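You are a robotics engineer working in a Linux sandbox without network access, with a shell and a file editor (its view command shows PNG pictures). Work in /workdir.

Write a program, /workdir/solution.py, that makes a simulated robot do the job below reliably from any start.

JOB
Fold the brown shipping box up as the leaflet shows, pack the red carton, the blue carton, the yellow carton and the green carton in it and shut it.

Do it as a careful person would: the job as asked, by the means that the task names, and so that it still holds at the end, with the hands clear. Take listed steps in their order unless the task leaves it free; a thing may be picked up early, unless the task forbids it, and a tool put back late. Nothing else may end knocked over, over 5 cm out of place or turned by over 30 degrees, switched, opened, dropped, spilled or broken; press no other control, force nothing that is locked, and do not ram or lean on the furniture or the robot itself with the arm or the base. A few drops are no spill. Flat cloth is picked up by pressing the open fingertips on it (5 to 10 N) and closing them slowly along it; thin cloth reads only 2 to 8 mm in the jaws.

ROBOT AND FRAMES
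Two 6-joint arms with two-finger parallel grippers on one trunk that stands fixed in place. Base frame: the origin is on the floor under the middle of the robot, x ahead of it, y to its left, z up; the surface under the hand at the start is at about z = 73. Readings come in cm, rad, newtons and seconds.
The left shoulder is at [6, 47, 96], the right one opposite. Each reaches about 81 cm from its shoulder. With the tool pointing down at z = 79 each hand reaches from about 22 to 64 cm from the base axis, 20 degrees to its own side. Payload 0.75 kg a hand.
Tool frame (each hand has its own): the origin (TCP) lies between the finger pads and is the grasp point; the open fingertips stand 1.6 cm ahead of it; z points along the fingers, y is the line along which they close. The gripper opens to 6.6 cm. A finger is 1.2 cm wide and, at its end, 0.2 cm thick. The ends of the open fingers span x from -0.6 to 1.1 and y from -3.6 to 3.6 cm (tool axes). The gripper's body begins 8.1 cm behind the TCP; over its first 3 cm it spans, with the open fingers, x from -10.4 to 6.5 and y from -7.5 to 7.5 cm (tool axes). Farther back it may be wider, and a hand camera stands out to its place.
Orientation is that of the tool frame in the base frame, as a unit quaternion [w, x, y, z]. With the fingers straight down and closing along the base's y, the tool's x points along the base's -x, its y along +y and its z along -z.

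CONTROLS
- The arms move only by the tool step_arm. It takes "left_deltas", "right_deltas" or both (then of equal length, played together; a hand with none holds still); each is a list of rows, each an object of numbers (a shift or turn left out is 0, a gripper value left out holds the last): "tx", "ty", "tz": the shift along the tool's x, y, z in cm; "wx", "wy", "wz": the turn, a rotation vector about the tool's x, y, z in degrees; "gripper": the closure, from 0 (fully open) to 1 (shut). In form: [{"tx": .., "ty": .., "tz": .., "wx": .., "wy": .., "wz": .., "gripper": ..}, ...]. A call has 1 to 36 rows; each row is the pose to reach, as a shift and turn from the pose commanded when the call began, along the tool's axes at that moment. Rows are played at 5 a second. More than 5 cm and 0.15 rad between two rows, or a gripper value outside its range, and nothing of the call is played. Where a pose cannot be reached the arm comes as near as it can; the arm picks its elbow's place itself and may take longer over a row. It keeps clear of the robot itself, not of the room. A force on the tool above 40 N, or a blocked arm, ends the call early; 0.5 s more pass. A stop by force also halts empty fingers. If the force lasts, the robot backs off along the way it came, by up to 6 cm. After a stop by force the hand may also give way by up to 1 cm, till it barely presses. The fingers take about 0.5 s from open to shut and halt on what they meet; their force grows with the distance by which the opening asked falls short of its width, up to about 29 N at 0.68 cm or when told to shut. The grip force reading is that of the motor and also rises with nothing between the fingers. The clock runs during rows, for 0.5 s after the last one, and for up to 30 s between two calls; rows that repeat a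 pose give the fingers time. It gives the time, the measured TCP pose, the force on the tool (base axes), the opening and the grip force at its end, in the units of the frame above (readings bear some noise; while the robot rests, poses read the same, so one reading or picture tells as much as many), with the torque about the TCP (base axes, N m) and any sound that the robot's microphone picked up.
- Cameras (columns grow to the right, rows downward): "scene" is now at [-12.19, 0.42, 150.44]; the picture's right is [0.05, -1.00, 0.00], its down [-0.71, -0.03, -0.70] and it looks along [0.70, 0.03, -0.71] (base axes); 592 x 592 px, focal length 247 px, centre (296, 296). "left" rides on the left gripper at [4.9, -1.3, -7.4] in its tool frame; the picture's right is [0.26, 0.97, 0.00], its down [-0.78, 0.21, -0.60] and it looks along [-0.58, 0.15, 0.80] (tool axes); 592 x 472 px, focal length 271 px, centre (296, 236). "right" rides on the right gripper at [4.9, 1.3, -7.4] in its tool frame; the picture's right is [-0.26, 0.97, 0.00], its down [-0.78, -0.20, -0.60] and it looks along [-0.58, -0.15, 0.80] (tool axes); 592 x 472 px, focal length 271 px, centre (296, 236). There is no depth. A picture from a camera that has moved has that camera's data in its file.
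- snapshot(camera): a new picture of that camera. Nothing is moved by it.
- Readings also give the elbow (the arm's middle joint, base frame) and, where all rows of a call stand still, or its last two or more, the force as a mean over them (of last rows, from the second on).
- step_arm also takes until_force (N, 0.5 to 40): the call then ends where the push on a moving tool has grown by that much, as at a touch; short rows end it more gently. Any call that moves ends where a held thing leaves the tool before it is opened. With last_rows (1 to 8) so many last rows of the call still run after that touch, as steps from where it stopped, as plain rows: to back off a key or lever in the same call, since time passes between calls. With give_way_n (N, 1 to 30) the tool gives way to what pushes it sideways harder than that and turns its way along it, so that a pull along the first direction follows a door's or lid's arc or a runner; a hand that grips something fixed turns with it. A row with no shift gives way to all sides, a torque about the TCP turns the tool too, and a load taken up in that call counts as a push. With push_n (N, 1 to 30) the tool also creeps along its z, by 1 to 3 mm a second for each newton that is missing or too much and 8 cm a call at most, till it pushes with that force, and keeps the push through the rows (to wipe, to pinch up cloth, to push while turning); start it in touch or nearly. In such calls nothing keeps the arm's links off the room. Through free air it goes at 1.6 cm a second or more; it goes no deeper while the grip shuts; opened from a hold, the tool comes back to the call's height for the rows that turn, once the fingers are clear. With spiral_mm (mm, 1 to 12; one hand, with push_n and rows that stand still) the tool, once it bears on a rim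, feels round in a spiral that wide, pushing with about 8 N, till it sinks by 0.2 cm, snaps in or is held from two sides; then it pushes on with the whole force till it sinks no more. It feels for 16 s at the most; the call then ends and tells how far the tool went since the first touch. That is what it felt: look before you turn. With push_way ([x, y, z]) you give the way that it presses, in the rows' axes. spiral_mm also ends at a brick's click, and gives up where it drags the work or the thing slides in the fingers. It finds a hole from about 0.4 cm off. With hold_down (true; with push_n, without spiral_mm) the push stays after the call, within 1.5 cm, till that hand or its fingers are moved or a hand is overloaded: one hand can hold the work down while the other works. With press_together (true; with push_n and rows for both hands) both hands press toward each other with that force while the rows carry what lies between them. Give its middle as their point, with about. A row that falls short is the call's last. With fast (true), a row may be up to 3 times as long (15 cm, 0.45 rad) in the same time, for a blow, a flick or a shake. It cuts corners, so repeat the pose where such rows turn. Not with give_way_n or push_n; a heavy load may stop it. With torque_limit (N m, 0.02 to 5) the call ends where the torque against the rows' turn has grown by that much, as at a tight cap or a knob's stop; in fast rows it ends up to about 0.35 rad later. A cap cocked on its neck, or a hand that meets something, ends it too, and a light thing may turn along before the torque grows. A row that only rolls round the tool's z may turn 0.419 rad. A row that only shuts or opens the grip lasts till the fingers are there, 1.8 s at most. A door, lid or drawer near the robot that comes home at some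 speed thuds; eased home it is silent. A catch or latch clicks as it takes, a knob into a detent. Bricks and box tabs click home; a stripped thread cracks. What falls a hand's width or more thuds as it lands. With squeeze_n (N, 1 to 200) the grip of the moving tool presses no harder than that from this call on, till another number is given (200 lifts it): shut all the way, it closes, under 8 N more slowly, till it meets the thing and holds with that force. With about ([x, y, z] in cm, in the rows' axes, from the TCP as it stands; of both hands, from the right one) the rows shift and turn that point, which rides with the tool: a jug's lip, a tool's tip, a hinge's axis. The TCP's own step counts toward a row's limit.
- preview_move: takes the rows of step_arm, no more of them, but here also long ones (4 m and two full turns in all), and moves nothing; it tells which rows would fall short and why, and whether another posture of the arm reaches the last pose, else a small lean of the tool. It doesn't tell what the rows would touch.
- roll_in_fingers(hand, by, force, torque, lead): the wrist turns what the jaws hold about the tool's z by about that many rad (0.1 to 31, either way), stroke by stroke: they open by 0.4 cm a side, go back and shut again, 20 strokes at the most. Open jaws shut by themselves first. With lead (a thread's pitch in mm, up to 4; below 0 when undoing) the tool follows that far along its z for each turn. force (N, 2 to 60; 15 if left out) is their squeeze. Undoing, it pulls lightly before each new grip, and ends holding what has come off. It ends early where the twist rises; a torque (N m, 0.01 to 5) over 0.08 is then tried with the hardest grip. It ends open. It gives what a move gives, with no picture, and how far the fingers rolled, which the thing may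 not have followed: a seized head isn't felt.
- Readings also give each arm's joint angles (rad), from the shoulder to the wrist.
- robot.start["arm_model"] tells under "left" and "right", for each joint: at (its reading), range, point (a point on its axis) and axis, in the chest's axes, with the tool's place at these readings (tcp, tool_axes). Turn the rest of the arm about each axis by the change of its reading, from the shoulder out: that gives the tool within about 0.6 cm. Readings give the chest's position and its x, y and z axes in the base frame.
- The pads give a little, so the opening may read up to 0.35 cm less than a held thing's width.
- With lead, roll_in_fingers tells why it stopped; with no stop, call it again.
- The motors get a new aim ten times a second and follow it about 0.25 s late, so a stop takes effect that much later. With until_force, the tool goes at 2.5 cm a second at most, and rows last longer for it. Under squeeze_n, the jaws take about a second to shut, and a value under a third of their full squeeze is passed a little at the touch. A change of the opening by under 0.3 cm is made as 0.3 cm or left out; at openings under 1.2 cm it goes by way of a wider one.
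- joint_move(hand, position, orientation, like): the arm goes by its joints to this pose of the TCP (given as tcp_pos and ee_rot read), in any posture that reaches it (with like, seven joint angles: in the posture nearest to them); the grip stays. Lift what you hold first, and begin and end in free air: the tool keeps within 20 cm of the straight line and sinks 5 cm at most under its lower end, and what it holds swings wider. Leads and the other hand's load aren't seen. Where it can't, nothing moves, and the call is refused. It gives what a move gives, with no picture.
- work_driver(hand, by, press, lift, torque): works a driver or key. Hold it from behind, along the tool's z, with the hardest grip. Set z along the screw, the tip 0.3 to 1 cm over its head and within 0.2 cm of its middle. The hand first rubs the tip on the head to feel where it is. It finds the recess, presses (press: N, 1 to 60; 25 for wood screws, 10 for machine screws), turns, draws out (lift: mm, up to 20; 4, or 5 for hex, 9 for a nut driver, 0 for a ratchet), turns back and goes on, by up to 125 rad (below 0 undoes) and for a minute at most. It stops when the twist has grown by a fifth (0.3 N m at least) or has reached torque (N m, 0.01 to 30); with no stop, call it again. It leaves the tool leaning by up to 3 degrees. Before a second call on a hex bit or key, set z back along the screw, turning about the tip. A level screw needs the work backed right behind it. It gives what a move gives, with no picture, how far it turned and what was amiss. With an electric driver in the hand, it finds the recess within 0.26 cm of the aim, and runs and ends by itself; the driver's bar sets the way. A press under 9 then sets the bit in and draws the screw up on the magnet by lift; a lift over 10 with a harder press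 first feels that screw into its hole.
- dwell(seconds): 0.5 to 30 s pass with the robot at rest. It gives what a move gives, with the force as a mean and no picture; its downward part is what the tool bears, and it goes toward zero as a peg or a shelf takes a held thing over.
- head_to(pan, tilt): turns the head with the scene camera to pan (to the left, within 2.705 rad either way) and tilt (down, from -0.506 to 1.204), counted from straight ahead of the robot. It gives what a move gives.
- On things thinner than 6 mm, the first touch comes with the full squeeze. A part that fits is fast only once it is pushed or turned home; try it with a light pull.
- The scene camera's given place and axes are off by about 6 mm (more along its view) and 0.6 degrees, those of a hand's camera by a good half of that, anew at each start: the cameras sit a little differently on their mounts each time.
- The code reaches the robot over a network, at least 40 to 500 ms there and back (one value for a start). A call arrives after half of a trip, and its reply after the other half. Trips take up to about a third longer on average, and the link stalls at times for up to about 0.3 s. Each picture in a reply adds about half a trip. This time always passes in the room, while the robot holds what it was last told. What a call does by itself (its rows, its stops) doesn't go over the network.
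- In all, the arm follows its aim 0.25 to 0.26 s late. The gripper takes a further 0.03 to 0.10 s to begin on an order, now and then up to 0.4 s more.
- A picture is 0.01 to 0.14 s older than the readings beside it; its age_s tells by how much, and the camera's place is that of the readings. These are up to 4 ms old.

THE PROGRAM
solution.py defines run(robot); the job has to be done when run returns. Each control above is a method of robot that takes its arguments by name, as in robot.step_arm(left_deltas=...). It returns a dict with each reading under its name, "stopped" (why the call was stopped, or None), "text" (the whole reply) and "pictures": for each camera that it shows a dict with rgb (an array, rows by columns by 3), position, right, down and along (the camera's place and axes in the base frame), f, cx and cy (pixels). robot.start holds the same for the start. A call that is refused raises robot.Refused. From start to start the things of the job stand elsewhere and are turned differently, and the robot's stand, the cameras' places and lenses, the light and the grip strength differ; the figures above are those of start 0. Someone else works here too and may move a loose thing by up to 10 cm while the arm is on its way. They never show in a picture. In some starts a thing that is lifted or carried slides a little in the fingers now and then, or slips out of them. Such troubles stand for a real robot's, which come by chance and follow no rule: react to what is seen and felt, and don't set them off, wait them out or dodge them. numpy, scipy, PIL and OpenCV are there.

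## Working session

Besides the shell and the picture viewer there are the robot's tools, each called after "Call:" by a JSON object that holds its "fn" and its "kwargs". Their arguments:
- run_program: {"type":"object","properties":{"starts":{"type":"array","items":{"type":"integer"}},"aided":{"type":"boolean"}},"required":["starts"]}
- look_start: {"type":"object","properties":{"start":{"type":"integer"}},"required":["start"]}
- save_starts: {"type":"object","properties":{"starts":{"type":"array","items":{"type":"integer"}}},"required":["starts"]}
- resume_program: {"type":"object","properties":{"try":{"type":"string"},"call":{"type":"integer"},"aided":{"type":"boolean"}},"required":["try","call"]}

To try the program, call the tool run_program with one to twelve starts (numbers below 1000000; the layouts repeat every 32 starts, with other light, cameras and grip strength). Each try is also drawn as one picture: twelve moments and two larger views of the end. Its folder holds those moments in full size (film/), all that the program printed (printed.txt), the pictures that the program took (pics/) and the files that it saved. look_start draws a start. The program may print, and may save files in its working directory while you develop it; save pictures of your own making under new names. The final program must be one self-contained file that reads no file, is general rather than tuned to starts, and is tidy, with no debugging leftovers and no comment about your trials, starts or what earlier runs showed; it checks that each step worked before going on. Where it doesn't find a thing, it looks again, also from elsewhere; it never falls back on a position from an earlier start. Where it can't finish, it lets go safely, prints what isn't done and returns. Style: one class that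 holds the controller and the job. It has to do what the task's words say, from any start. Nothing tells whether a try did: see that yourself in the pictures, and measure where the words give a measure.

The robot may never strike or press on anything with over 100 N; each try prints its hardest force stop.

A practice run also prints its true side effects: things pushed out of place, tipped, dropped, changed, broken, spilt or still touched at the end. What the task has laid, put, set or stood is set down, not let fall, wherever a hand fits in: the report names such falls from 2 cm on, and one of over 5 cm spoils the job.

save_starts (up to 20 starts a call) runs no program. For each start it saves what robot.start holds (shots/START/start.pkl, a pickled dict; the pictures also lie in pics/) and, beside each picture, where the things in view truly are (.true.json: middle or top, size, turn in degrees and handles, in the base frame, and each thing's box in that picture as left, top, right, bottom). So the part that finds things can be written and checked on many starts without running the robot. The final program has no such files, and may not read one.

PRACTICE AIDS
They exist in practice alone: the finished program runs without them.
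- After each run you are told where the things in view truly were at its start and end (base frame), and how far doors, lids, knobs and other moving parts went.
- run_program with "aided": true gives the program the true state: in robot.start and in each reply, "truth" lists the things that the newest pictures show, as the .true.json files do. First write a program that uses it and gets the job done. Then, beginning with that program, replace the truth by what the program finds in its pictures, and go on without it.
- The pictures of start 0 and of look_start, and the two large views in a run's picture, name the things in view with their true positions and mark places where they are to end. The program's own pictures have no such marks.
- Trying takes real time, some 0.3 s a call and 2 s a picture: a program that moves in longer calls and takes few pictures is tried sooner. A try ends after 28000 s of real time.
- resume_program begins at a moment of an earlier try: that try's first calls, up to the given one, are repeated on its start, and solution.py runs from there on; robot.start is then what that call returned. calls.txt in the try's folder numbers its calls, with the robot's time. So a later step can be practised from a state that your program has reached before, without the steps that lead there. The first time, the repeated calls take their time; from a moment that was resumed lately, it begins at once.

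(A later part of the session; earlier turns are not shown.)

Call:
{"fn": "run_program", "kwargs": {"starts": [25,0,7,2,16,12], "aided": true}}

```text
start 25: the program ran to its end; ended at 1261 s after 542 calls; force stops 2, the hardest at 40 N; side effects: none; picture: runs/081_start25/film.png
truly, at the start (base frame, cm): brown shipping box middle [33.3, -10.3, 73.1], turned -167.0 degrees; red carton middle [27.6, 36.7, 74.2], turned 128.0 degrees; brown shipping box inside top [33.4, -10.4, 73.3], turned -167.0 degrees; blue carton middle [40.2, 16.7, 74.2], turned 78.0 degrees; yellow carton middle [27.1, -48.2, 73.9], turned 104.0 degrees; green carton middle [52.6, -44.4, 74.1], turned 17.0 degrees; brown shipping box lid middle [38.1, -30.3, 73.1], turned to 0.0 degrees (shut 90.0, open 0.0); brown shipping box back wall middle [35.8, -20.6, 73.1], turned to -0.0 degrees (shut 90.0, open 0.0); brown shipping box right lid wing middle [27.4, -33.2, 73.1], turned to 0.0 degrees (shut 90.0, open 0.0); brown shipping box right back ear middle [24.1, -23.3, 73.1], turned to 0.0 degrees (shut 90.0, open 0.0); brown shipping box lid flap middle [40.3, -39.7, 73.1], turned to 0.0 degrees (shut 90.0, open 0.0); brown shipping box left lid wing middle [48.9, -28.1, 73.1], turned to 0.0 degrees (shut 90.0, open 0.0); brown shipping box left back ear middle [47.5, -17.7, 73.1], turned to 0.0 degrees (shut 90.0, open 0.0); brown shipping box inner wall middle [29.6, 5.3, 73.1], turned to 0.0 degrees (shut 90.0, open 0.0); brown shipping box wall top middle [30.3, 2.7, 73.1], turned to -0.0 degrees (shut 90.0, open 0.0); brown shipping box front wall middle [30.9, 0.0, 73.1], turned to -0.0 degrees (shut 90.0, open 0.0)
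truly, at the end (base frame, cm): brown shipping box middle [38.6, 1.6, 73.1], turned 179.0 degrees; red carton middle [27.6, 36.7, 74.2], turned 128.0 degrees; brown shipping box inside top [38.6, 1.4, 73.3], turned 179.0 degrees; blue carton middle [40.4, 33.9, 74.2], turned 78.0 degrees; yellow carton middle [27.1, -48.2, 73.9], turned 104.0 degrees; green carton middle [52.6, -44.4, 74.1], turned 17.0 degrees; brown shipping box lid flap middle [38.1, -28.7, 73.2], turned to 0.2 degrees (shut 90.0, open 0.0); brown shipping box right lid wing middle [27.2, -19.2, 73.2], turned to 0.3 degrees (shut 90.0, open 0.0); brown shipping box lid middle [38.3, -19.1, 73.1], turned to -0.0 degrees (shut 90.0, open 0.0); brown shipping box inner wall middle [38.8, 13.9, 77.2], turned to 54.3 degrees (shut 90.0, open 0.0); brown shipping box wall top middle [38.8, 14.6, 74.7], turned to 41.4 degrees (shut 90.0, open 0.0); brown shipping box right front ear middle [31.7, 9.5, 75.9], turned to 90.1 degrees (shut 90.0, open 0.0); brown shipping box front wall middle [38.7, 12.1, 73.8], turned to 14.8 degrees (shut 90.0, open 0.0); brown shipping box left lid wing middle [49.3, -19.5, 73.2], turned to 1.0 degrees (shut 90.0, open 0.0); brown shipping box right back ear middle [31.2, -6.3, 75.8], turned to 86.7 degrees (shut 90.0, open 0.0); brown shipping box back wall middle [38.4, -9.0, 73.1], turned to 0.0 degrees (shut 90.0, open 0.0)
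truly, parts that move: brown shipping box lid turns from 90 (shut) to 0 (open) degrees: 0 at the start, -0.2 to 0.2 on the way, -0 at the end; brown shipping box back wall turns from 90 (shut) to 0 (open) degrees: -0 at the start, -0.9 to 8.9 on the way, 0 at the end; brown shipping box right lid wing turns from 90 (shut) to 0 (open) degrees: 0 at the start, 0 to 0.4 on the way, 0.3 at the end; brown shipping box right back ear turns from 90 (shut) to 0 (open) degrees: 0 at the start, -27.8 to 154 on the way, 86.7 at the end; brown shipping box lid flap turns from 90 (shut) to 0 (open) degrees: 0 at the start, 0 to 0.3 on the way, 0.2 at the end; brown shipping box left lid wing turns from 90 (shut) to 0 (open) degrees: 0 at the start, 0 to 1.4 on the way, 1 at the end; brown shipping box left back ear turns from 90 (shut) to 0 (open) degrees: 0 at the start, -32.1 to 151.6 on the way, 82.6 at the end; brown shipping box inner wall turns from 90 (shut) to 0 (open) degrees: 0 at the start, 0 to 109.2 on the way, 54.3 at the end
== 0 finding the box t=0 real 0 | [ 33.3 -10.3 193. ] t0 
== 33 making room t=95 real 108 | [ 33.3 -10.3 193. ] t0 
== 55 raising the side walls t=133 real 157 | [ 33.3 -10.3 193. ] t0 
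== 289 folding the ears in t=690 real 921 | [ 37.4   5.9 181. ] t0 nW=85 nfe=-10 nbe=-10 fW=87 ffe=-11 fbe=-11
== 367 rolling the front wall t=893 real 1224 | [ 38.1   0.6 177. ] t0 nW=86 nfe=90 nbe=90 fW=87 ffe=90 fbe=89
TROUBLE stopped in row 19 (left hand): the force on the tool passed its limit at 40 N (the readings are from after the stop); the commanded pose is now the measured one
rolling the front wall: stopped in row 19 (left hand): the force on the tool passed its limit at 40 N (the readings are from after the stop); the commanded pose is now the measured one
TROUBLE stopped in row 17 (left hand): the force on the tool passed its limit at 40 N (the readings are from after the stop); the commanded pose is now the measured one
rolling the front wall: stopped in row 17 (left hand): the force on the tool passed its limit at 40 N (the readings are from after the stop); the commanded pose is now the measured one
Stopped, as rolling the front wall did not succeed. Not done: rolling the front wall, folding the wings and the flap, packing the cartons, shutting the lid.
end 542 real 1778 cpu 68 {'joint_move': array([8.  , 8.11]), 'step_arm': array([ 416.  , 1480.38]), 'snapshot': array([113.  , 161.52]), 'dwell': array([ 5.  , 39.84])} | [ 38.6   1.6 179. ] t0 fr=15 top=41 in=54 nW=84? nfe=90 nbe=87 fW=86? ffe=90? fbe=83? | err [-0.43  0.34  0.49] fr=19/15 top=84/41 in=94/54

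start 0: the program ran to its end; ended at 1282 s after 520 calls; force stops 2, the hardest at 40 N; side effects: none; picture: runs/081_start0/film.png
truly, at the start (base frame, cm): brown shipping box middle [43.1, 3.1, 73.1], turned 161.0 degrees; red carton middle [51.0, 33.5, 74.2], turned -124.0 degrees; brown shipping box inside top [43.1, 3.0, 73.3], turned 161.0 degrees; blue carton middle [40.9, 43.4, 74.2], turned 110.0 degrees; yellow carton middle [37.6, -35.3, 73.9], turned 110.0 degrees; green carton middle [61.9, -40.6, 74.1], turned -74.0 degrees; brown shipping box lid middle [36.3, -16.4, 73.1], turned to 0.0 degrees (shut 90.0, open 0.0); brown shipping box back wall middle [39.6, -6.9, 73.1], turned to -0.0 degrees (shut 90.0, open 0.0); brown shipping box left lid wing middle [46.6, -20.3, 73.1], turned to 0.0 degrees (shut 90.0, open 0.0); brown shipping box right front ear middle [35.3, 17.2, 73.1], turned to -0.0 degrees (shut 90.0, open 0.0); brown shipping box lid flap middle [33.1, -25.4, 73.1], turned to 0.0 degrees (shut 90.0, open 0.0); brown shipping box left back ear middle [51.0, -10.8, 73.1], turned to 0.0 degrees (shut 90.0, open 0.0); brown shipping box right lid wing middle [25.8, -13.0, 73.1], turned to 0.0 degrees (shut 90.0, open 0.0); brown shipping box wall top middle [47.5, 15.7, 73.1], turned to -0.0 degrees (shut 90.0, open 0.0); brown shipping box front wall middle [46.6, 13.1, 73.1], turned to -0.0 degrees (shut 90.0, open 0.0); brown shipping box inner wall middle [48.4, 18.2, 73.1], turned to -0.0 degrees (shut 90.0, open 0.0)
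truly, at the end (base frame, cm): brown shipping box middle [39.3, 1.5, 73.1], turned 178.0 degrees; red carton middle [51.0, 33.5, 74.2], turned -124.0 degrees; brown shipping box inside top [39.3, 1.3, 73.3], turned 178.0 degrees; blue carton middle [40.9, 43.4, 74.2], turned 110.0 degrees; yellow carton middle [36.2, -44.8, 73.9], turned 109.0 degrees; green carton middle [52.2, -47.1, 74.1], turned -70.0 degrees; brown shipping box lid flap middle [38.5, -28.7, 73.2], turned to 0.2 degrees (shut 90.0, open 0.0); brown shipping box right lid wing middle [27.7, -19.1, 73.2], turned to 0.3 degrees (shut 90.0, open 0.0); brown shipping box lid middle [38.7, -19.1, 73.2], turned to -0.0 degrees (shut 90.0, open 0.0); brown shipping box inner wall middle [39.7, 14.0, 77.2], turned to 50.8 degrees (shut 90.0, open 0.0); brown shipping box wall top middle [39.7, 14.5, 74.6], turned to 41.6 degrees (shut 90.0, open 0.0); brown shipping box right front ear middle [32.6, 10.1, 75.7], turned to 79.4 degrees (shut 90.0, open 0.0); brown shipping box front wall middle [39.6, 12.0, 73.7], turned to 14.1 degrees (shut 90.0, open 0.0); brown shipping box left lid wing middle [49.8, -19.7, 73.2], turned to 1.0 degrees (shut 90.0, open 0.0); brown shipping box right back ear middle [32.0, -6.3, 75.7], turned to 84.8 degrees (shut 90.0, open 0.0); brown shipping box back wall middle [39.0, -9.1, 73.2], turned to 0.0 degrees (shut 90.0, open 0.0)
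truly, parts that move: brown shipping box lid turns from 90 (shut) to 0 (open) degrees: 0 at the start, -0.2 to 0.3 on the way, -0 at the end; brown shipping box back wall turns from 90 (shut) to 0 (open) degrees: -0 at the start, -0.9 to 7.3 on the way, 0 at the end; brown shipping box left lid wing turns from 90 (shut) to 0 (open) degrees: 0 at the start, 0 to 1.4 on the way, 1 at the end; brown shipping box right front ear turns from 90 (shut) to 0 (open) degrees: -0 at the start, -27.6 to 153.5 on the way, 79.4 at the end; brown shipping box lid flap turns from 90 (shut) to 0 (open) degrees: 0 at the start, 0 to 0.3 on the way, 0.2 at the end; brown shipping box left back ear turns from 90 (shut) to 0 (open) degrees: 0 at the start, -26 to 151.8 on the way, 85.9 at the end; brown shipping box right lid wing turns from 90 (shut) to 0 (open) degrees: 0 at the start, 0 to 0.4 on the way, 0.3 at the end; brown shipping box wall top turns from 90 (shut) to 0 (open) degrees: -0 at the start, -0 to 97.4 on the way, 41.6 at the end
== 0 finding the box t=0 real 0 | [ 43.1   3.1 161. ] t0 
== 32 making room t=95 real 108 | [ 43.1   3.1 161. ] t0 
== 69 raising the side walls t=168 real 196 | [ 43.1   3.1 161. ] t0 
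== 272 folding the ears in t=687 real 877 | [ 38.4   5.9 180. ] t0 nW=86 nfe=-10 nbe=-10 fW=86 ffe=-9 fbe=-9
== 350 rolling the front wall t=903 real 1193 | [ 38.2   0.6 177. ] t0 nW=86 nfe=90 nbe=90 fW=86 ffe=90 fbe=89
TROUBLE stopped in row 20 (left hand): the force on the tool passed its limit at 40 N (the readings are from after the stop); the commanded pose is now the measured one
rolling the front wall: stopped in row 20 (left hand): the force on the tool passed its limit at 40 N (the readings are from after the stop); the commanded pose is now the measured one
TROUBLE stopped in row 18 (left hand): the force on the tool passed its limit at 40 N (the readings are from after the stop); the commanded pose is now the measured one
rolling the front wall: stopped in row 18 (left hand): the force on the tool passed its limit at 40 N (the readings are from after the stop); the commanded pose is now the measured one
TROUBLE the box is not where it was
rolling the front wall: the box is not where it was
Stopped, as rolling the front wall did not succeed. Not done: rolling the front wall, folding the wings and the flap, packing the cartons, shutting the lid.
end 520 real 1736 cpu 65 {'joint_move': array([8.  , 9.59]), 'step_arm': array([ 397.  , 1443.42]), 'snapshot': array([110.  , 163.59]), 'dwell': array([ 5.  , 39.87])} | [ 39.3   1.5 178. ] t0 fr=14 top=42 in=51 nW=86? nfe=79 nbe=85 fW=84? ffe=89? fbe=86? | err [-0.32  0.49 -0.17] top=82/42 in=13/51 nfe=89/79 ffe=105/89 fbe=82/86

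start 7: the program ran to its end; ended at 1473 s after 655 calls; force stops 0; side effects: none; picture: runs/081_start7/film.png
truly, at the start (base frame, cm): brown shipping box middle [45.7, -7.8, 73.1], turned 27.0 degrees; red carton middle [31.6, 29.3, 74.2], turned -46.0 degrees; brown shipping box inside top [45.6, -7.7, 73.3], turned 27.0 degrees; blue carton middle [34.7, 38.7, 74.2], turned -82.0 degrees; yellow carton middle [38.9, -38.3, 73.9], turned -171.0 degrees; green carton middle [68.1, -29.0, 74.1], turned 176.0 degrees; brown shipping box left front ear middle [39.9, -22.9, 73.1], turned to -0.0 degrees (shut 90.0, open 0.0); brown shipping box left side middle [34.9, -13.3, 73.1], turned to 0.0 degrees (shut 90.0, open 0.0); brown shipping box lid middle [36.2, 10.5, 73.1], turned to -0.0 degrees (shut 90.0, open 0.0); brown shipping box lid flap middle [31.9, 19.1, 73.1], turned to 0.0 degrees (shut 90.0, open 0.0); brown shipping box left lid wing middle [26.3, 5.8, 73.1], turned to 0.0 degrees (shut 90.0, open 0.0); brown shipping box front wall middle [50.5, -17.2, 73.1], turned to -0.0 degrees (shut 90.0, open 0.0); brown shipping box back wall middle [40.8, 1.6, 73.1], turned to -0.0 degrees (shut 90.0, open 0.0); brown shipping box right lid wing middle [45.9, 15.9, 73.1], turned to 0.0 degrees (shut 90.0, open 0.0); brown shipping box wall top middle [51.8, -19.7, 73.1], turned to -0.0 degrees (shut 90.0, open 0.0); brown shipping box inner wall middle [53.0, -22.1, 73.1], turned to 0.0 degrees (shut 90.0, open 0.0)
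truly, at the end (base frame, cm): brown shipping box middle [39.6, -16.1, 73.1], turned -3.0 degrees; brown shipping box wall top middle [39.2, -23.9, 78.0], turned to 85.9 degrees (shut 90.0, open 0.0); brown shipping box front wall middle [39.2, -24.3, 75.6], turned to 89.4 degrees (shut 90.0, open 0.0); brown shipping box inner wall middle [39.2, -23.6, 75.6], turned to 93.2 degrees (shut 90.0, open 0.0); brown shipping box left side middle [30.0, -15.6, 75.6], turned to 89.5 degrees (shut 90.0, open 0.0); brown shipping box left lid wing middle [30.5, -15.3, 75.8], turned to 91.2 degrees (shut 90.0, open 0.0); brown shipping box lid middle [39.7, -15.5, 77.6], turned to 93.2 degrees (shut 90.0, open 0.0); brown shipping box right lid wing middle [48.7, -16.3, 75.8], turned to 94.5 degrees (shut 90.0, open 0.0); brown shipping box left back ear middle [33.1, -7.9, 75.6], turned to 89.5 degrees (shut 90.0, open 0.0); brown shipping box right side middle [49.3, -16.6, 75.6], turned to 89.5 degrees (shut 90.0, open 0.0); brown shipping box back wall middle [40.1, -7.9, 75.6], turned to 89.3 degrees (shut 90.0, open 0.0)
truly, parts that move: brown shipping box left front ear turns from 90 (shut) to 0 (open) degrees: -0 at the start, -27.8 to 153.8 on the way, 89.6 at the end; brown shipping box left side turns from 90 (shut) to 0 (open) degrees: 0 at the start, 0 to 147.7 on the way, 89.5 at the end; brown shipping box lid turns from 90 (shut) to 0 (open) degrees: -0 at the start, -0.3 to 93.2 on the way, 93.2 at the end; brown shipping box lid flap turns from 90 (shut) to 0 (open) degrees: 0 at the start, 0 to 98.2 on the way, 86.9 at the end; brown shipping box left lid wing turns from 90 (shut) to 0 (open) degrees: 0 at the start, 0 to 163.5 on the way, 91.2 at the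 end; brown shipping box front wall turns from 90 (shut) to 0 (open) degrees: -0 at the start, -0.1 to 90.5 on the way, 89.4 at the end; brown shipping box back wall turns from 90 (shut) to 0 (open) degrees: -0 at the start, -1.3 to 90.5 on the way, 89.3 at the end; brown shipping box right lid wing turns from 90 (shut) to 0 (open) degrees: 0 at the start, 0 to 171.9 on the way, 94.5 at the end
== 0 finding the box t=0 real 0 | [45.7 -7.8 27. ] t0 
== 32 making room t=90 real 103 | [ 45.7   7.8 153. ] t0 
== 69 raising the side walls t=154 real 187 | [ 45.7   7.8 153. ] t0 
== 262 folding the ears in t=594 real 803 | [ 37.8   6.1 181. ] t0 nW=85 nfe=-10 nbe=-10 fW=86 ffe=-9 fbe=-10
== 340 rolling the front wall t=788 real 1104 | [ 37.7   0.5 178. ] t0 nW=86 nfe=90 nbe=90 fW=86 ffe=89 fbe=89
== 403 folding the wings and the flap t=917 real 1280 | [ 39.5   1.8 177. ] t0 fr=89 top=90 in=89 nW=89 nfe=90 nbe=88 fW=89 ffe=90? fbe=89
== 489 packing the cartons t=1129 real 1738 | [ 39.9   3.7 181. ] t0 fr=90 top=90 in=90 bk=2 flap=65? nW=89 nfe=90 nbe=89 nwg=91? fW=89 ffe=90 fbe=88 fwg=95?
== 565 shutting the lid t=1275 real 1974 | [ 37.7   1.  181. ] t0 fr=89 top=88 in=91 bk=3 flap=65 nW=89? nfe=90 nbe=88 nwg=91 fW=89? ffe=90? fbe=88? fwg=95
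TROUBLE the box is not where it was
shutting the lid: the box is not where it was
The box is folded, packed and shut.
end 655 real 2325 cpu 108 {'joint_move': array([4.  , 3.69]), 'step_arm': array([ 504.  , 1964.09]), 'snapshot': array([140.  , 182.57]), 'dwell': array([ 7.  , 43.88])} | [ 39.6  16.1 183. ] t0 fr=89 top=86 in=93 bk=89 lid=93 flap=87 nW=90 nfe=90? nbe=90? nwg=91 fW=90 ffe=90? fbe=90? fwg=94 | err [ 0.18 -0.3  -0.37] top=82/86 in=90/93 bk=86/89 flap=66/87 nfe=84/90 nbe=81/90 ffe=100/90 fbe=80/90

start 2: the program ran to its end; ended at 1287 s after 513 calls; force stops 3, the hardest at 42 N; side effects: spares parcel is still touched; picture: runs/081_start2/film.png
truly, at the start (base frame, cm): brown shipping box middle [41.2, -0.4, 73.1], turned 175.0 degrees; red carton middle [39.7, 38.1, 74.2], turned 145.0 degrees; brown shipping box inside top [41.1, -0.6, 73.3], turned 175.0 degrees; blue carton middle [62.9, 21.7, 74.2], turned 85.0 degrees; yellow carton middle [52.1, -37.3, 73.9], turned 4.0 degrees; green carton middle [48.8, -50.7, 74.1], turned 116.0 degrees; brown shipping box lid middle [39.2, -21.0, 73.1], turned to 0.0 degrees (shut 90.0, open 0.0); brown shipping box inner wall middle [42.6, 15.5, 73.1], turned to 0.0 degrees (shut 90.0, open 0.0); brown shipping box wall top middle [42.4, 12.8, 73.1], turned to -0.0 degrees (shut 90.0, open 0.0); brown shipping box front wall middle [42.1, 10.1, 73.1], turned to -0.0 degrees (shut 90.0, open 0.0); brown shipping box right lid wing middle [28.2, -20.2, 73.1], turned to 0.0 degrees (shut 90.0, open 0.0); brown shipping box back wall middle [40.2, -11.0, 73.1], turned to -0.0 degrees (shut 90.0, open 0.0); brown shipping box right front ear middle [30.1, 11.4, 73.1],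 turned to -0.0 degrees (shut 90.0, open 0.0); brown shipping box lid flap middle [38.3, -30.5, 73.1], turned to 0.0 degrees (shut 90.0, open 0.0); brown shipping box right back ear middle [28.2, -9.8, 73.1], turned to 0.0 degrees (shut 90.0, open 0.0); brown shipping box left lid wing middle [50.2, -22.3, 73.1], turned to 0.0 degrees (shut 90.0, open 0.0)
truly, at the end (base frame, cm): brown shipping box middle [39.1, 1.6, 73.1], turned 178.0 degrees; red carton middle [39.7, 38.1, 74.2], turned 145.0 degrees; brown shipping box inside top [39.1, 1.5, 73.3], turned 178.0 degrees; yellow carton middle [40.1, -42.3, 73.9], turned 2.0 degrees; green carton middle [48.8, -50.7, 74.1], turned 116.0 degrees; brown shipping box back wall middle [38.7, -8.9, 73.1], turned to 0.1 degrees (shut 90.0, open 0.0); brown shipping box right back ear middle [31.6, -6.0, 75.8], turned to 88.2 degrees (shut 90.0, open 0.0); brown shipping box left back ear middle [46.0, -6.6, 75.8], turned to 87.0 degrees (shut 90.0, open 0.0); brown shipping box inner wall middle [39.5, 14.3, 77.2], turned to 45.1 degrees (shut 90.0, open 0.0); brown shipping box right side middle [29.2, 2.0, 75.6], turned to 84.8 degrees (shut 90.0, open 0.0); brown shipping box wall top middle [39.5, 14.6, 74.6], turned to 42.6 degrees (shut 90.0, open 0.0); brown shipping box left side middle [49.0, 1.3, 75.5], turned to 83.6 degrees (shut 90.0, open 0.0); brown shipping box front wall middle [39.4, 12.1, 73.7], turned to 14.2 degrees (shut 90.0, open 0.0); brown shipping box left front ear middle [46.3, 9.3, 75.9], turned to 88.6 degrees (shut 90.0, open 0.0); brown shipping box lid middle [38.4, -19.0, 73.2], turned to -0.1 degrees (shut 90.0, open 0.0); brown shipping box right lid wing middle [27.3, -18.9, 73.2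], turned to 0.3 degrees (shut 90.0, open 0.0)
truly, parts that move: brown shipping box lid turns from 90 (shut) to 0 (open) degrees: 0 at the start, -0.2 to 0.3 on the way, -0.1 at the end; brown shipping box inner wall turns from 90 (shut) to 0 (open) degrees: 0 at the start, 0 to 109 on the way, 45.1 at the end; brown shipping box wall top turns from 90 (shut) to 0 (open) degrees: -0 at the start, -0 to 97.7 on the way, 42.6 at the end; brown shipping box front wall turns from 90 (shut) to 0 (open) degrees: -0 at the start, -0.1 to 91.1 on the way, 14.2 at the end; brown shipping box right lid wing turns from 90 (shut) to 0 (open) degrees: 0 at the start, 0 to 0.4 on the way, 0.3 at the end; brown shipping box back wall turns from 90 (shut) to 0 (open) degrees: -0 at the start, -0.8 to 8.1 on the way, 0.1 at the end; brown shipping box right front ear turns from 90 (shut) to 0 (open) degrees: -0 at the start, -23.7 to 154.1 on the way, 78.7 at the end; brown shipping box lid flap turns from 90 (shut) to 0 (open) degrees: 0 at the start, 0 to 0.2 on the way, 0.1 at the end
== 0 finding the box t=0 real 0 | [ 41.2  -0.4 175. ] t0 
== 32 making room t=100 real 114 | [ 41.2  -0.4 175. ] t0 
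== 75 raising the side walls t=193 real 234 | [ 41.2  -0.4 175. ] t0 
== 268 folding the ears in t=693 real 908 | [ 37.8   6.  181. ] t0 nW=84 nfe=-8 nbe=-8 fW=84 ffe=-8 fbe=-9
== 346 rolling the front wall t=911 real 1241 | [ 37.9   0.6 177. ] t0 nW=85 nfe=90 nbe=91 fW=84 ffe=90 fbe=89
TROUBLE stopped in row 2 (left hand): the force on the tool passed its limit at 42 N (the readings are from after the stop); the commanded pose is now the measured one
rolling the front wall: stopped in row 2 (left hand): the force on the tool passed its limit at 42 N (the readings are from after the stop); the commanded pose is now the measured one
TROUBLE stopped in row 18 (left hand): the force on the tool passed its limit at 40 N (the readings are from after the stop); the commanded pose is now the measured one
rolling the front wall: stopped in row 18 (left hand): the force on the tool passed its limit at 40 N (the readings are from after the stop); the commanded pose is now the measured one
TROUBLE stopped in row 19 (left hand): the force on the tool passed its limit at 40 N (the readings are from after the stop); the commanded pose is now the measured one
rolling the front wall: stopped in row 19 (left hand): the force on the tool passed its limit at 40 N (the readings are from after the stop); the commanded pose is now the measured one
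TROUBLE the box is not where it was
end 513 real 1799 cpu 71 {'joint_move': array([ 8.  , 10.67]), 'step_arm': array([ 387.  , 1471.38]), 'snapshot': array([113.  , 183.71]), 'dwell': array([ 5.  , 42.24])} | [ 39.1   1.6 178. ] t0 fr=14 top=43 in=45 nW=85 nfe=79 nbe=88? fW=84 ffe=89 fbe=87 | err [-0.23  1.06 -0.15] fr=38/14 top=79/43 in=18/45 flap=3/0 nfe=89/79 nbe=82/88 ffe=99/89 fbe=83/87

start 16: the program ran to its end; ended at 1703 s after 739 calls; force stops 0; side effects: spares parcel lid is still touched; picture: runs/081_start16/film.png
truly, at the start (base frame, cm): brown shipping box middle [38.5, -0.7, 73.1], turned 170.0 degrees; red carton middle [45.5, 25.2, 74.2], turned 57.0 degrees; brown shipping box inside top [38.5, -0.9, 73.3], turned 170.0 degrees; blue carton middle [55.9, 27.8, 74.2], turned 15.0 degrees; yellow carton middle [30.8, -38.5, 73.9], turned 26.0 degrees; green carton middle [34.3, -48.7, 74.1], turned -129.0 degrees; brown shipping box left lid wing middle [45.6, -23.3, 73.1], turned to 0.0 degrees (shut 90.0, open 0.0); brown shipping box right front ear middle [28.6, 12.0, 73.1], turned to -0.0 degrees (shut 90.0, open 0.0); brown shipping box front wall middle [40.4, 9.7, 73.1], turned to -0.0 degrees (shut 90.0, open 0.0); brown shipping box wall top middle [40.9, 12.4, 73.1], turned to -0.0 degrees (shut 90.0, open 0.0); brown shipping box inner wall middle [41.4, 15.0, 73.1], turned to 0.0 degrees (shut 90.0, open 0.0); brown shipping box lid flap middle [33.1, -30.5, 73.1], turned to 0.0 degrees (shut 90.0, open 0.0); brown shipping box right side middle [26.7, 1.4, 73.1], turned to 0.0 degrees (shut 90.0, open 0.0); brown shipping box lid middle [34.8, -21.0, 73.1], turned to 0.0 degrees (shut 90.0, open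 0.0); brown shipping box left back ear middle [48.5, -13.2, 73.1], turned to 0.0 degrees (shut 90.0, open 0.0); brown shipping box left front ear middle [52.3, 7.7, 73.1], turned to -0.0 degrees (shut 90.0, open 0.0)
truly, at the end (base frame, cm): brown shipping box middle [41.1, 5.0, 73.1], turned -178.0 degrees; red carton middle [44.3, 7.7, 74.5], turned -179.0 degrees; brown shipping box inside top [41.1, 4.8, 73.3], turned -178.0 degrees; blue carton middle [37.7, 7.7, 74.5], turned -178.0 degrees; yellow carton middle [45.0, 2.0, 74.2], turned -179.0 degrees; green carton middle [37.2, 1.4, 74.4], turned 2.0 degrees; brown shipping box lid flap middle [42.0, -20.7, 84.6], turned to 67.0 degrees (shut 90.0, open 0.0); brown shipping box wall top middle [40.8, 12.8, 78.0], turned to 81.5 degrees (shut 90.0, open 0.0); brown shipping box lid middle [41.8, -14.2, 79.0], turned to 1.6 degrees (shut 90.0, open 0.0); brown shipping box front wall middle [40.8, 13.2, 75.6], turned to 89.5 degrees (shut 90.0, open 0.0); brown shipping box inner wall middle [40.9, 12.4, 75.7], turned to 97.5 degrees (shut 90.0, open 0.0); brown shipping box left front ear middle [47.6, 13.0, 75.6], turned to 89.6 degrees (shut 90.0, open 0.0); brown shipping box left lid wing middle [50.8, -13.3, 80.8], turned to 93.9 degrees (shut 90.0, open 0.0); brown shipping box right lid wing middle [32.7, -13.9, 80.8], turned to 95.4 degrees (shut 90.0, open 0.0); brown shipping box right side middle [31.4, 4.6, 75.6], turned to 88.9 degrees (shut 90.0, open 0.0); brown shipping box left side middle [50.8, 5.3, 75.6], turned to 88.9 degrees (shut 90.0, open 0.0)
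truly, parts that move: brown shipping box left lid wing turns from 90 (shut) to 0 (open) degrees: 0 at the start, 0 to 166.6 on the way, 93.9 at the end; brown shipping box right front ear turns from 90 (shut) to 0 (open) degrees: -0 at the start, -27.6 to 153.9 on the way, 89.6 at the end; brown shipping box front wall turns from 90 (shut) to 0 (open) degrees: -0 at the start, -0.2 to 90.5 on the way, 89.5 at the end; brown shipping box wall top turns from 90 (shut) to 0 (open) degrees: -0 at the start, -0 to 97.9 on the way, 81.5 at the end; brown shipping box inner wall turns from 90 (shut) to 0 (open) degrees: 0 at the start, 0 to 108.7 on the way, 97.5 at the end; brown shipping box lid flap turns from 90 (shut) to 0 (open) degrees: 0 at the start, 0 to 77.5 on the way, 67 at the end; brown shipping box right side turns from 90 (shut) to 0 (open) degrees: 0 at the start, 0 to 146.7 on the way, 88.9 at the end; brown shipping box lid turns from 90 (shut) to 0 (open) degrees: 0 at the start, -1.8 to 11.8 on the way, 1.6 at the end
== 0 finding the box t=0 real 0 | [ 38.5  -0.7 170. ] t0 
== 32 making room t=88 real 98 | [ 38.5  -0.7 170. ] t0 
== 82 raising the side walls t=172 real 204 | [ 38.5  -0.7 170. ] t0 
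== 285 folding the ears in t=656 real 854 | [ 39.    6.2 179. ] t0 nW=84 nfe=-9 nbe=-9 fW=87 ffe=-12 fbe=-12
== 352 rolling the front wall t=838 real 1139 | [ 38.1   0.5 177. ] t0 nW=84 nfe=90 nbe=90 fW=86 ffe=89 fbe=88
== 415 folding the wings and the flap t=972 real 1315 | [ 40.    1.3 176. ] t0 fr=89 top=86 in=94 nW=89 nfe=90 nbe=88 fW=89 ffe=90? fbe=86
== 547 packing the cartons t=1311 real 2103 | [ 40.3   4.  182. ] t0 fr=90 top=86 in=95 bk=2 flap=67 nW=89 nfe=90? nbe=89 nwg=96 fW=89 ffe=90? fbe=88 fwg=94?
== 626 shutting the lid t=1472 real 2328 | [ 38.3   0.5 180. ] t0 fr=89 top=84 in=95 bk=2 flap=67 nW=89? nfe=90 nbe=89 nwg=96 fW=89? ffe=90? fbe=88? fwg=94
TROUBLE the box is not where it was
shutting the lid: the box is not where it was
TROUBLE the box is not where it was
shutting the lid: the box is not where it was
TROUBLE the box is not where it was
shutting the lid: the box is not where it was
TROUBLE the box is not where it was
end 739 real 2747 cpu 153 {'joint_move': array([6.  , 6.76]), 'step_arm': array([ 550.  , 2282.57]), 'snapshot': array([177.  , 239.42]), 'dwell': array([ 6.  , 43.55])} | [ 41.1   5.  182. ] t0 fr=90 top=82 in=98 bk=27? lid=2 flap=67 nW=89 nfe=90? nbe=88? nwg=95 fW=89 ffe=90 fbe=88? fwg=94 | err [-0.74 -0.04  0.24] top=75/82 in=91/98 lid=-6/2 flap=70/67 nW=85/89 nfe=84/90 nbe=79/88 ffe=81/90 fbe=91/88

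start 12: the program ran to its end; ended at 1642 s after 720 calls; force stops 0; side effects: spares parcel lid is still touched; picture: runs/081_start12/film.png
truly, at the start (base frame, cm): brown shipping box middle [43.4, 12.7, 73.1], turned -15.0 degrees; red carton middle [31.5, 41.8, 74.2], turned -56.0 degrees; brown shipping box inside top [43.5, 12.9, 73.3], turned -15.0 degrees; blue carton middle [53.4, 49.7, 74.2], turned 154.0 degrees; yellow carton middle [32.7, -24.8, 73.9], turned 22.0 degrees; green carton middle [47.5, -12.8, 74.1], turned 48.0 degrees; brown shipping box inner wall middle [39.4, -2.8, 73.1], turned to 0.0 degrees (shut 90.0, open 0.0); brown shipping box wall top middle [40.1, -0.2, 73.1], turned to -0.0 degrees (shut 90.0, open 0.0); brown shipping box left lid wing middle [38.0, 35.8, 73.1], turned to 0.0 degrees (shut 90.0, open 0.0); brown shipping box front wall middle [40.7, 2.5, 73.1], turned to -0.0 degrees (shut 90.0, open 0.0); brown shipping box left front ear middle [29.0, 5.4, 73.1], turned to -0.0 degrees (shut 90.0, open 0.0); brown shipping box lid middle [48.6, 32.7, 73.1], turned to 0.0 degrees (shut 90.0, open 0.0); brown shipping box left back ear middle [34.4, 25.9, 73.1], turned to 0.0 degrees (shut 90.0, open 0.0); brown shipping box lid flap middle [51.1, 41.9, 73.1], turned to 0.0 degrees (shut 90.0, open 0.0); brown shipping box back wall middle [46.1, 22.9, 73.1], turned to -0.0 degrees (shut 90.0, open 0.0); brown shipping box right front ear middle [52.4, -0.7, 73.1], turned to -0.0 degrees (shut 90.0, open 0.0)
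truly, at the end (base frame, cm): brown shipping box middle [40.8, -5.2, 73.1], turned -3.0 degrees; red carton middle [44.0, -2.6, 74.5], turned -93.0 degrees; brown shipping box inside top [40.8, -5.1, 73.3], turned -3.0 degrees; blue carton middle [38.1, -2.3, 74.5], turned 177.0 degrees; yellow carton middle [44.9, -8.5, 74.2], turned -4.0 degrees; green carton middle [36.8, -8.3, 74.4], turned 177.0 degrees; brown shipping box lid flap middle [42.3, 20.7, 84.3], turned to 64.8 degrees (shut 90.0, open 0.0); brown shipping box wall top middle [40.3, -13.1, 78.0], turned to 79.3 degrees (shut 90.0, open 0.0); brown shipping box lid middle [41.9, 14.0, 78.8], turned to 1.5 degrees (shut 90.0, open 0.0); brown shipping box front wall middle [40.3, -13.4, 75.6], turned to 89.5 degrees (shut 90.0, open 0.0); brown shipping box inner wall middle [40.3, -12.7, 75.7], turned to 99.7 degrees (shut 90.0, open 0.0); brown shipping box right front ear middle [47.1, -13.5, 75.6], turned to 89.6 degrees (shut 90.0, open 0.0); brown shipping box left lid wing middle [32.9, 14.0, 80.6], turned to 93.9 degrees (shut 90.0, open 0.0); brown shipping box right lid wing middle [51.0, 12.9, 80.6], turned to 93.0 degrees (shut 90.0, open 0.0); brown shipping box left side middle [31.1, -4.6, 75.6], turned to 88.8 degrees (shut 90.0, open 0.0); brown shipping box right side middle [50.5, -5.8, 75.6], turned to 88.8 degrees (shut 90.0, open 0.0)
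truly, parts that move: brown shipping box inner wall turns from 90 (shut) to 0 (open) degrees: 0 at the start, 0 to 109.5 on the way, 99.7 at the end; brown shipping box wall top turns from 90 (shut) to 0 (open) degrees: -0 at the start, -0 to 97.5 on the way, 79.3 at the end; brown shipping box left lid wing turns from 90 (shut) to 0 (open) degrees: 0 at the start, 0 to 169.7 on the way, 93.9 at the end; brown shipping box front wall turns from 90 (shut) to 0 (open) degrees: -0 at the start, -0.1 to 90.5 on the way, 89.5 at the end; brown shipping box left front ear turns from 90 (shut) to 0 (open) degrees: -0 at the start, -32 to 154.3 on the way, 89.6 at the end; brown shipping box lid turns from 90 (shut) to 0 (open) degrees: 0 at the start, -1.8 to 11.9 on the way, 1.5 at the end; brown shipping box left back ear turns from 90 (shut) to 0 (open) degrees: 0 at the start, -32.4 to 153.9 on the way, 88.4 at the end; brown shipping box lid flap turns from 90 (shut) to 0 (open) degrees: 0 at the start, 0 to 70.6 on the way, 64.8 at the end
== 0 finding the box t=0 real 0 | [ 43.4  12.7 345. ] t0 
== 33 making room t=85 real 103 | [ 43.4 -12.7 195. ] t0 
== 73 raising the side walls t=156 real 199 | [ 43.4 -12.7 195. ] t0 
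== 316 folding the ears in t=725 real 979 | [ 37.    5.9 181. ] t0 nW=85 nfe=-12 nbe=-12 fW=87 ffe=-12 fbe=-13
== 395 rolling the front wall t=926 real 1277 | [ 38.2   0.9 177. ] t0 nW=87 nfe=90 nbe=90 fW=87 ffe=90 fbe=89
== 459 folding the wings and the flap t=1060 real 1458 | [ 39.9   1.9 177. ] t0 fr=90 top=70 in=108 nW=88 nfe=90 nbe=88 fW=88 ffe=90? fbe=88
== 544 packing the cartons t=1278 real 1998 | [ 40.6   4.8 183. ] t0 fr=90 top=77 in=103 bk=2 flap=65? nW=89 nfe=90 nbe=89 nwg=94? fW=89 ffe=90 fbe=89 fwg=93?
== 620 shutting the lid t=1432 real 2215 | [ 38.1   0.9 181. ] t0 fr=90 top=77 in=102 bk=3 flap=65 nW=89? nfe=90 nbe=89 nwg=94 fW=89? ffe=90? fbe=88? fwg=93
TROUBLE the box is not where it was
shutting the lid: the box is not where it was
TROUBLE the box is not where it was
shutting the lid: the box is not where it was
TROUBLE the box is not where it was
shutting the lid: the box is not where it was
TROUBLE the box is not where it was
end 720 real 2592 cpu 107 {'joint_move': array([4.  , 3.53]), 'step_arm': array([ 551.  , 2169.67]), 'snapshot': array([159.  , 238.88]), 'dwell': array([ 6.  , 44.57])} | [ 40.8   5.2 183. ] t0 fr=90 top=79 in=100 bk=26? lid=2 flap=65 nW=89 nfe=90? nbe=88? nwg=94 fW=89 ffe=90 fbe=88? fwg=93 | err [-0.75 -0.63 -0.21] top=84/79 in=90/100 lid=-6/2 flap=70/65 nfe=81/90 nbe=81/88 ffe=81/90 fbe=84/88
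```

View /workdir/runs/081_start7/film.png

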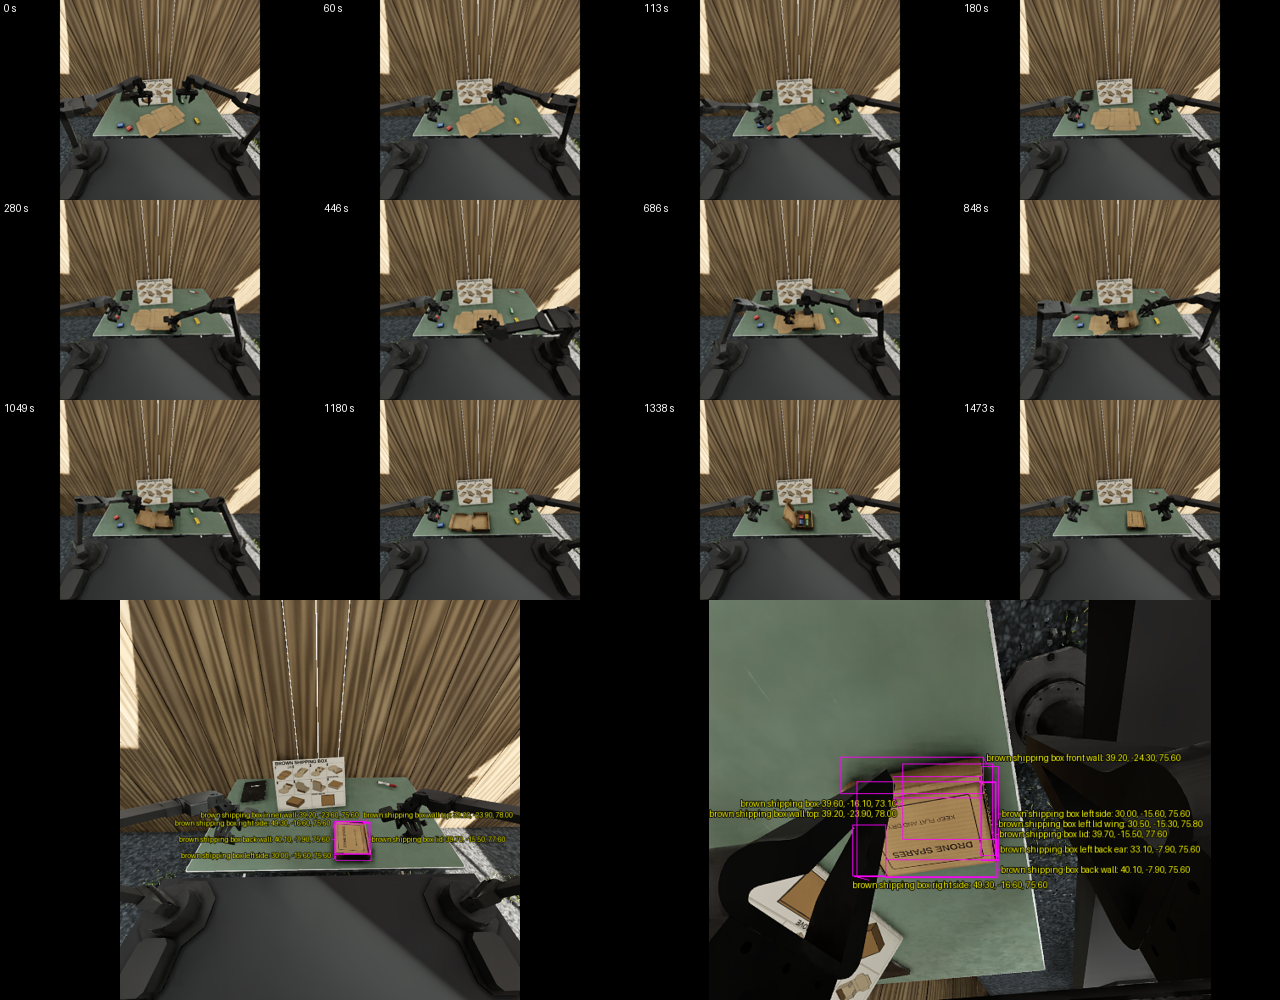

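```bash
cd /workdir
for s in 25 0 2 7 16 12; do echo "--- $s"; awk '/> roll_front/{c++} c==1' runs/081_start$s/log.txt | awk '/> approach/{a++} a>=2' | awk '/> let_go/{exit} {print}' | grep -E "#|!!|->" | grep -v snap | tail -n +2 | sed -E 's/ +/ /g; s/\[ /[/g; s/ \]/]/g; s/ (nbe|fbe)=[-0-9\/]+\??//g' | cut -c1-165; done
```

```text
--- 25
 #408 L2 [-0.16 -19.55 5.14] e[-0.16 0.04 0.06] F[2. -1. 1.] w5.9/0 | [39.9 1.3 177.] t0 fr=44 nW=86 nfe=90 fW=87 ffe=90
 -> err [-0.46 0.24 0.15] ffe=87/90
 #410 L16 [-0.01 -10.36 6.7] e[-0.01 0.13 -0.08] F[4. -3. 3.] w5.9/0 | [39.9 1.3 177.] t0 fr=87 top=4 in=3 nW=86 nfe=90 fW=87 ffe=90
 #411 L20 [0.19 -7.04 1.71] e[0.19 0.16 -0.41] F[3. -2. 6.] w2.3/2 | [39.9 1.3 177.] t0 fr=89 top=98 in=59 nW=90 nfe=90 fW=90 ffe=90
 #412 L2 [0.21 -6.92 1.69] e[0.21 0.18 -0.03] F[8. -6. 4.] w2.4/4 | [39.9 1.3 177.] t0 fr=89 top=97 in=59 nW=90 nfe=90 fW=90 ffe=90
 #413 L2 [0.14 -7.19 1.8] e[0.14 0.11 0.07] F[0. -0. -2.] w1.6/24 | [39.9 1.3 177.] t0 fr=90 top=75 in=93 nW=88 nfe=91 fW=89 ffe=90
 #414 L13 [0.16 -7.48 1.81] e[0.16 0.27 -0.06] F[3. -1. 2.] w1.0/25 | [39.9 1.3 177.] t0 fr=90 top=70 in=109 nW=88 nfe=90 fW=88 ffe=90
 #415 L5 [0.18 -7.51 1.84] e[0.18 0.29 0.04] F[4. -3. 2.] w0.8/33 | [39.9 1.3 177.] t0 fr=90 top=71 in=109 nW=88 nfe=90 fW=88 ffe=90
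--- 0
 #391 L2 [-0.32 -19.56 5.26] e[-0.32 -0.04 0.08] F[4. -1. 3.] w6.0/0 | [39.8 1.4 177.] t0 fr=45 nW=86 nfe=90 fW=86 ffe=90
 -> err [-0.36 0.35 0.04] ffe=104/90
 #393 L16 [0. -10.33 6.77] e[-0. 0.16 -0.01] F[5. -3. 1.] w5.9/0 | [39.8 1.4 177.] t0 fr=88 top=4 in=3 nW=86 nfe=90 fW=86 ffe=90
 #394 L20 [0.26 -7.06 1.9] e[0.26 0.14 -0.22] F[4. -2. 6.] w2.4/2 | [39.8 1.4 177.] t0 fr=89 top=97 in=57 nW=90 nfe=90 fW=90 ffe=90
 #395 L2 [0.33 -6.98 1.9] e[0.33 0.13 0.18] F[7. -7. 4.] w2.4/3 | [39.8 1.4 177.] t0 fr=89 top=97 in=57 nW=90 nfe=90 fW=90 ffe=90
 #396 L2 [0.25 -7.19 1.95] e[0.25 0.12 0.22] F[-2. 1. -4.] w1.9/27 | [39.8 1.4 177.] t0 fr=90 top=86 in=75 nW=89 nfe=90 fW=89 ffe=90
 #397 L13 [0.21 -7.57 1.95] e[0.21 0.19 0.08] F[9. -4. 5.] w1.0/29 | [39.9 1.4 177.] t0 fr=90 top=70 in=108 nW=88 nfe=90 fW=88 ffe=90
 #398 L5 [0.18 -7.55 2.02] e[0.18 0.25 0.22] F[7. -5. 4.] w0.9/27 | [39.9 1.4 177.] t0 fr=90 top=70 in=108 nW=88 nfe=90 fW=88 ffe=90
--- 2
 #387 L2 [-0.13 -19.6 5.27] e[-0.13 -0.11 0.05] F[4. -1. 1.] w6.0/0 | [39.9 1.3 177.] t0 fr=45 nW=85 nfe=90 fW=84 ffe=90
 -> err [-0.28 0.31 0.] fr=48/45 ffe=99/90
 #389 L16 [-0.03 -10.35 6.96] e[-0.04 0.14 0.18] F[5. -3. 3.] w6.0/0 | [39.9 1.3 177.] t0 fr=87 top=4 in=3 nW=85 nfe=90 fW=84 ffe=90
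 #390 L20 [0.2 -7.05 1.97] e[0.2 0.15 -0.15] F[2. -1. 7.] w2.4/2 | [39.9 1.3 177.] t0 fr=89 top=98 in=58 nW=90 nfe=90 fW=90 ffe=90
 #391 L2 [0.15 -6.95 1.98] e[0.15 0.15 0.26] F[7. -6. 4.] w2.4/2 | [39.9 1.3 177.] t0 fr=89 top=97 in=57 nW=90 nfe=90 fW=90 ffe=90
 #392 L2 [0.16 -6.98 2.] e[0.16 0.32 0.27] F[-2. 5. 1.] w1.8/29 | [39.9 1.3 176.] t0 fr=90 top=85 in=77 nW=89 nfe=90 fW=89 ffe=90
 #393 L13 [0.11 -7.38 2.14] e[0.11 0.38 0.27] F[4. -1. 3.] w1.0/33 | [39.9 1.3 176.] t0 fr=90 top=70 in=108 nW=88 nfe=90 fW=88 ffe=90
 #394 L5 [0.13 -7.49 2.1] e[0.13 0.31 0.3] F[8. -5. 4.] w0.8/32 | [39.9 1.3 176.] t0 fr=90 top=71 in=109 nW=88 nfe=90 fW=88 ffe=90
--- 7
 #381 R2 [-0.12 -19.75 5.01] e[-0.12 -0.1 0.04] F[6. -1. 3.] w6.0/0 | [39.6 1.8 178.] t0 fr=45 nW=86 nfe=90 fW=86 ffe=89
 -> err [-0.11 -0.08 -0.47] ffe=101/89
 #383 R16 [0.04 -10.37 6.75] e[0.03 0.12 -0.02] F[5. -4. 2.] w6.0/0 | [39.6 1.8 178.] t0 fr=88 top=4 in=3 nW=86 nfe=90 fW=86 ffe=89
 #384 R20 [0.21 -7.2 1.67] e[0.21 -0. -0.45] F[4. -2. 5.] w2.4/2 | [39.6 1.8 178.] t0 fr=89 top=98 in=59 nW=91 nfe=90 fW=90 ffe=90
 #385 R2 [0.09 -6.95 1.84] e[0.09 0.15 0.13] F[8. -7. 4.] w2.5/5 | [39.6 1.8 178.] t0 fr=90 top=97 in=56 nW=90 nfe=90 fW=90 ffe=90
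 #386 R2 [-0.01 -7.21 1.94] e[-0.01 0.09 0.21] F[-5. 4. 1.] w1.9/28 | [39.6 1.8 178.] t0 fr=90 top=88 in=72 nW=89 nfe=90 fW=89 ffe=90
 #387 R13 [0. -7.66 1.98] e[0. 0.09 0.11] F[7. -6. 4.] w1.0/33 | [39.6 1.8 178.] t0 fr=90 top=70 in=108 nW=88 nfe=90 fW=88 ffe=90
 #388 R5 [-0.02 -7.72 1.96] e[-0.02 0.08 0.16] F[5. -5. 3.] w0.8/31 | [39.6 1.8 178.] t0 fr=90 top=71 in=109 nW=88 nfe=90 fW=88 ffe=90
--- 16
 #393 L2 [-0.22 -19.72 5.09] e[-0.22 -0.08 0.08] F[3. -1. 2.] w6.0/0 | [40. 1.3 176.] t0 fr=45 nW=84 nfe=90 fW=86 ffe=89
 -> err [-0.41 -0.01 0.2] ffe=97/89
 #395 L16 [0.2 -10.37 6.73] e[0.2 0.12 -0.05] F[3. -4. 2.] w6.0/0 | [40. 1.3 176.] t0 fr=89 top=4 in=3 nW=84 nfe=90 fW=86 ffe=90
 #396 L20 [0.14 -7.36 1.83] e[0.14 -0.16 -0.29] F[1. -3. 6.] w2.1/2 | [40. 1.3 176.] t0 fr=89 top=98 in=60 nW=91 nfe=90 fW=91 ffe=90
 #397 L2 [0.23 -7.27 1.65] e[0.23 -0.16 -0.07] F[7. -9. 2.] w2.1/24 | [40. 1.3 176.] t0 fr=90 top=90 in=69 nW=89 nfe=90 fW=89 ffe=90
 #398 L2 [0.19 -7.28 1.67] e[0.19 0.02 -0.06] F[-2. 2. -2.] w1.9/27 | [40. 1.2 175.] t0 fr=90 top=83 in=80 nW=89 nfe=90 fW=89 ffe=90
 #399 L13 [0.11 -7.77 1.78] e[0.11 -0.02 -0.08] F[6. -5. 2.] w1.0/33 | [40. 1.2 175.] t0 fr=90 top=70 in=108 nW=88 nfe=90 fW=88 ffe=90
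 #400 L5 [0.14 -7.79 1.85] e[0.14 0.01 0.05] F[6. -5. 1.] w0.8/31 | [40. 1.2 175.] t0 fr=90 top=72 in=109 nW=88 nfe=90 fW=88 ffe=90
--- 12
 #437 R2 [-0.09 -19.68 4.95] e[-0.09 -0.04 -0.05] F[5. -1. 3.] w6.0/0 | [39.9 1.9 177.] t0 fr=45 nW=87 nfe=90 fW=87 ffe=90
 -> err [-0.33 0.04 0.48]
 #439 R16 [-0.1 -10.33 6.81] e[-0.11 0.16 0.03] F[2. -3. 2.] w6.0/0 | [39.9 1.9 177.] t0 fr=88 top=4 in=3 nW=87 nfe=90 fW=87 ffe=90
 #440 R20 [0.21 -7.15 1.71] e[0.21 0.05 -0.41] F[3. -0. 5.] w2.2/2 | [39.9 1.9 177.] t0 fr=89 top=98 in=61 nW=90 nfe=90 fW=90 ffe=90
 #441 R2 [0.21 -7.12 1.65] e[0.21 -0.01 -0.07] F[7. -7. 4.] w2.2/4 | [39.9 1.9 177.] t0 fr=89 top=97 in=61 nW=90 nfe=90 fW=90 ffe=90
 #442 R2 [0.15 -7.27 1.78] e[0.15 0.03 0.05] F[0. 0. -4.] w1.6/27 | [39.9 1.9 177.] t0 fr=90 top=76 in=90 nW=89 nfe=90 fW=89 ffe=90
 #443 R13 [0.08 -7.53 1.86] e[0.08 0.22 -0.] F[5. -3. 1.] w1.0/26 | [39.9 1.9 177.] t0 fr=90 top=70 in=109 nW=88 nfe=90 fW=88 ffe=90
 #444 R5 [0.1 -7.61 1.85] e[0.1 0.19 0.05] F[7. -5. 2.] w0.9/23 | [39.9 1.9 177.] t0 fr=90 top=70 in=109 nW=88 nfe=90 fW=88 ffe=90
```

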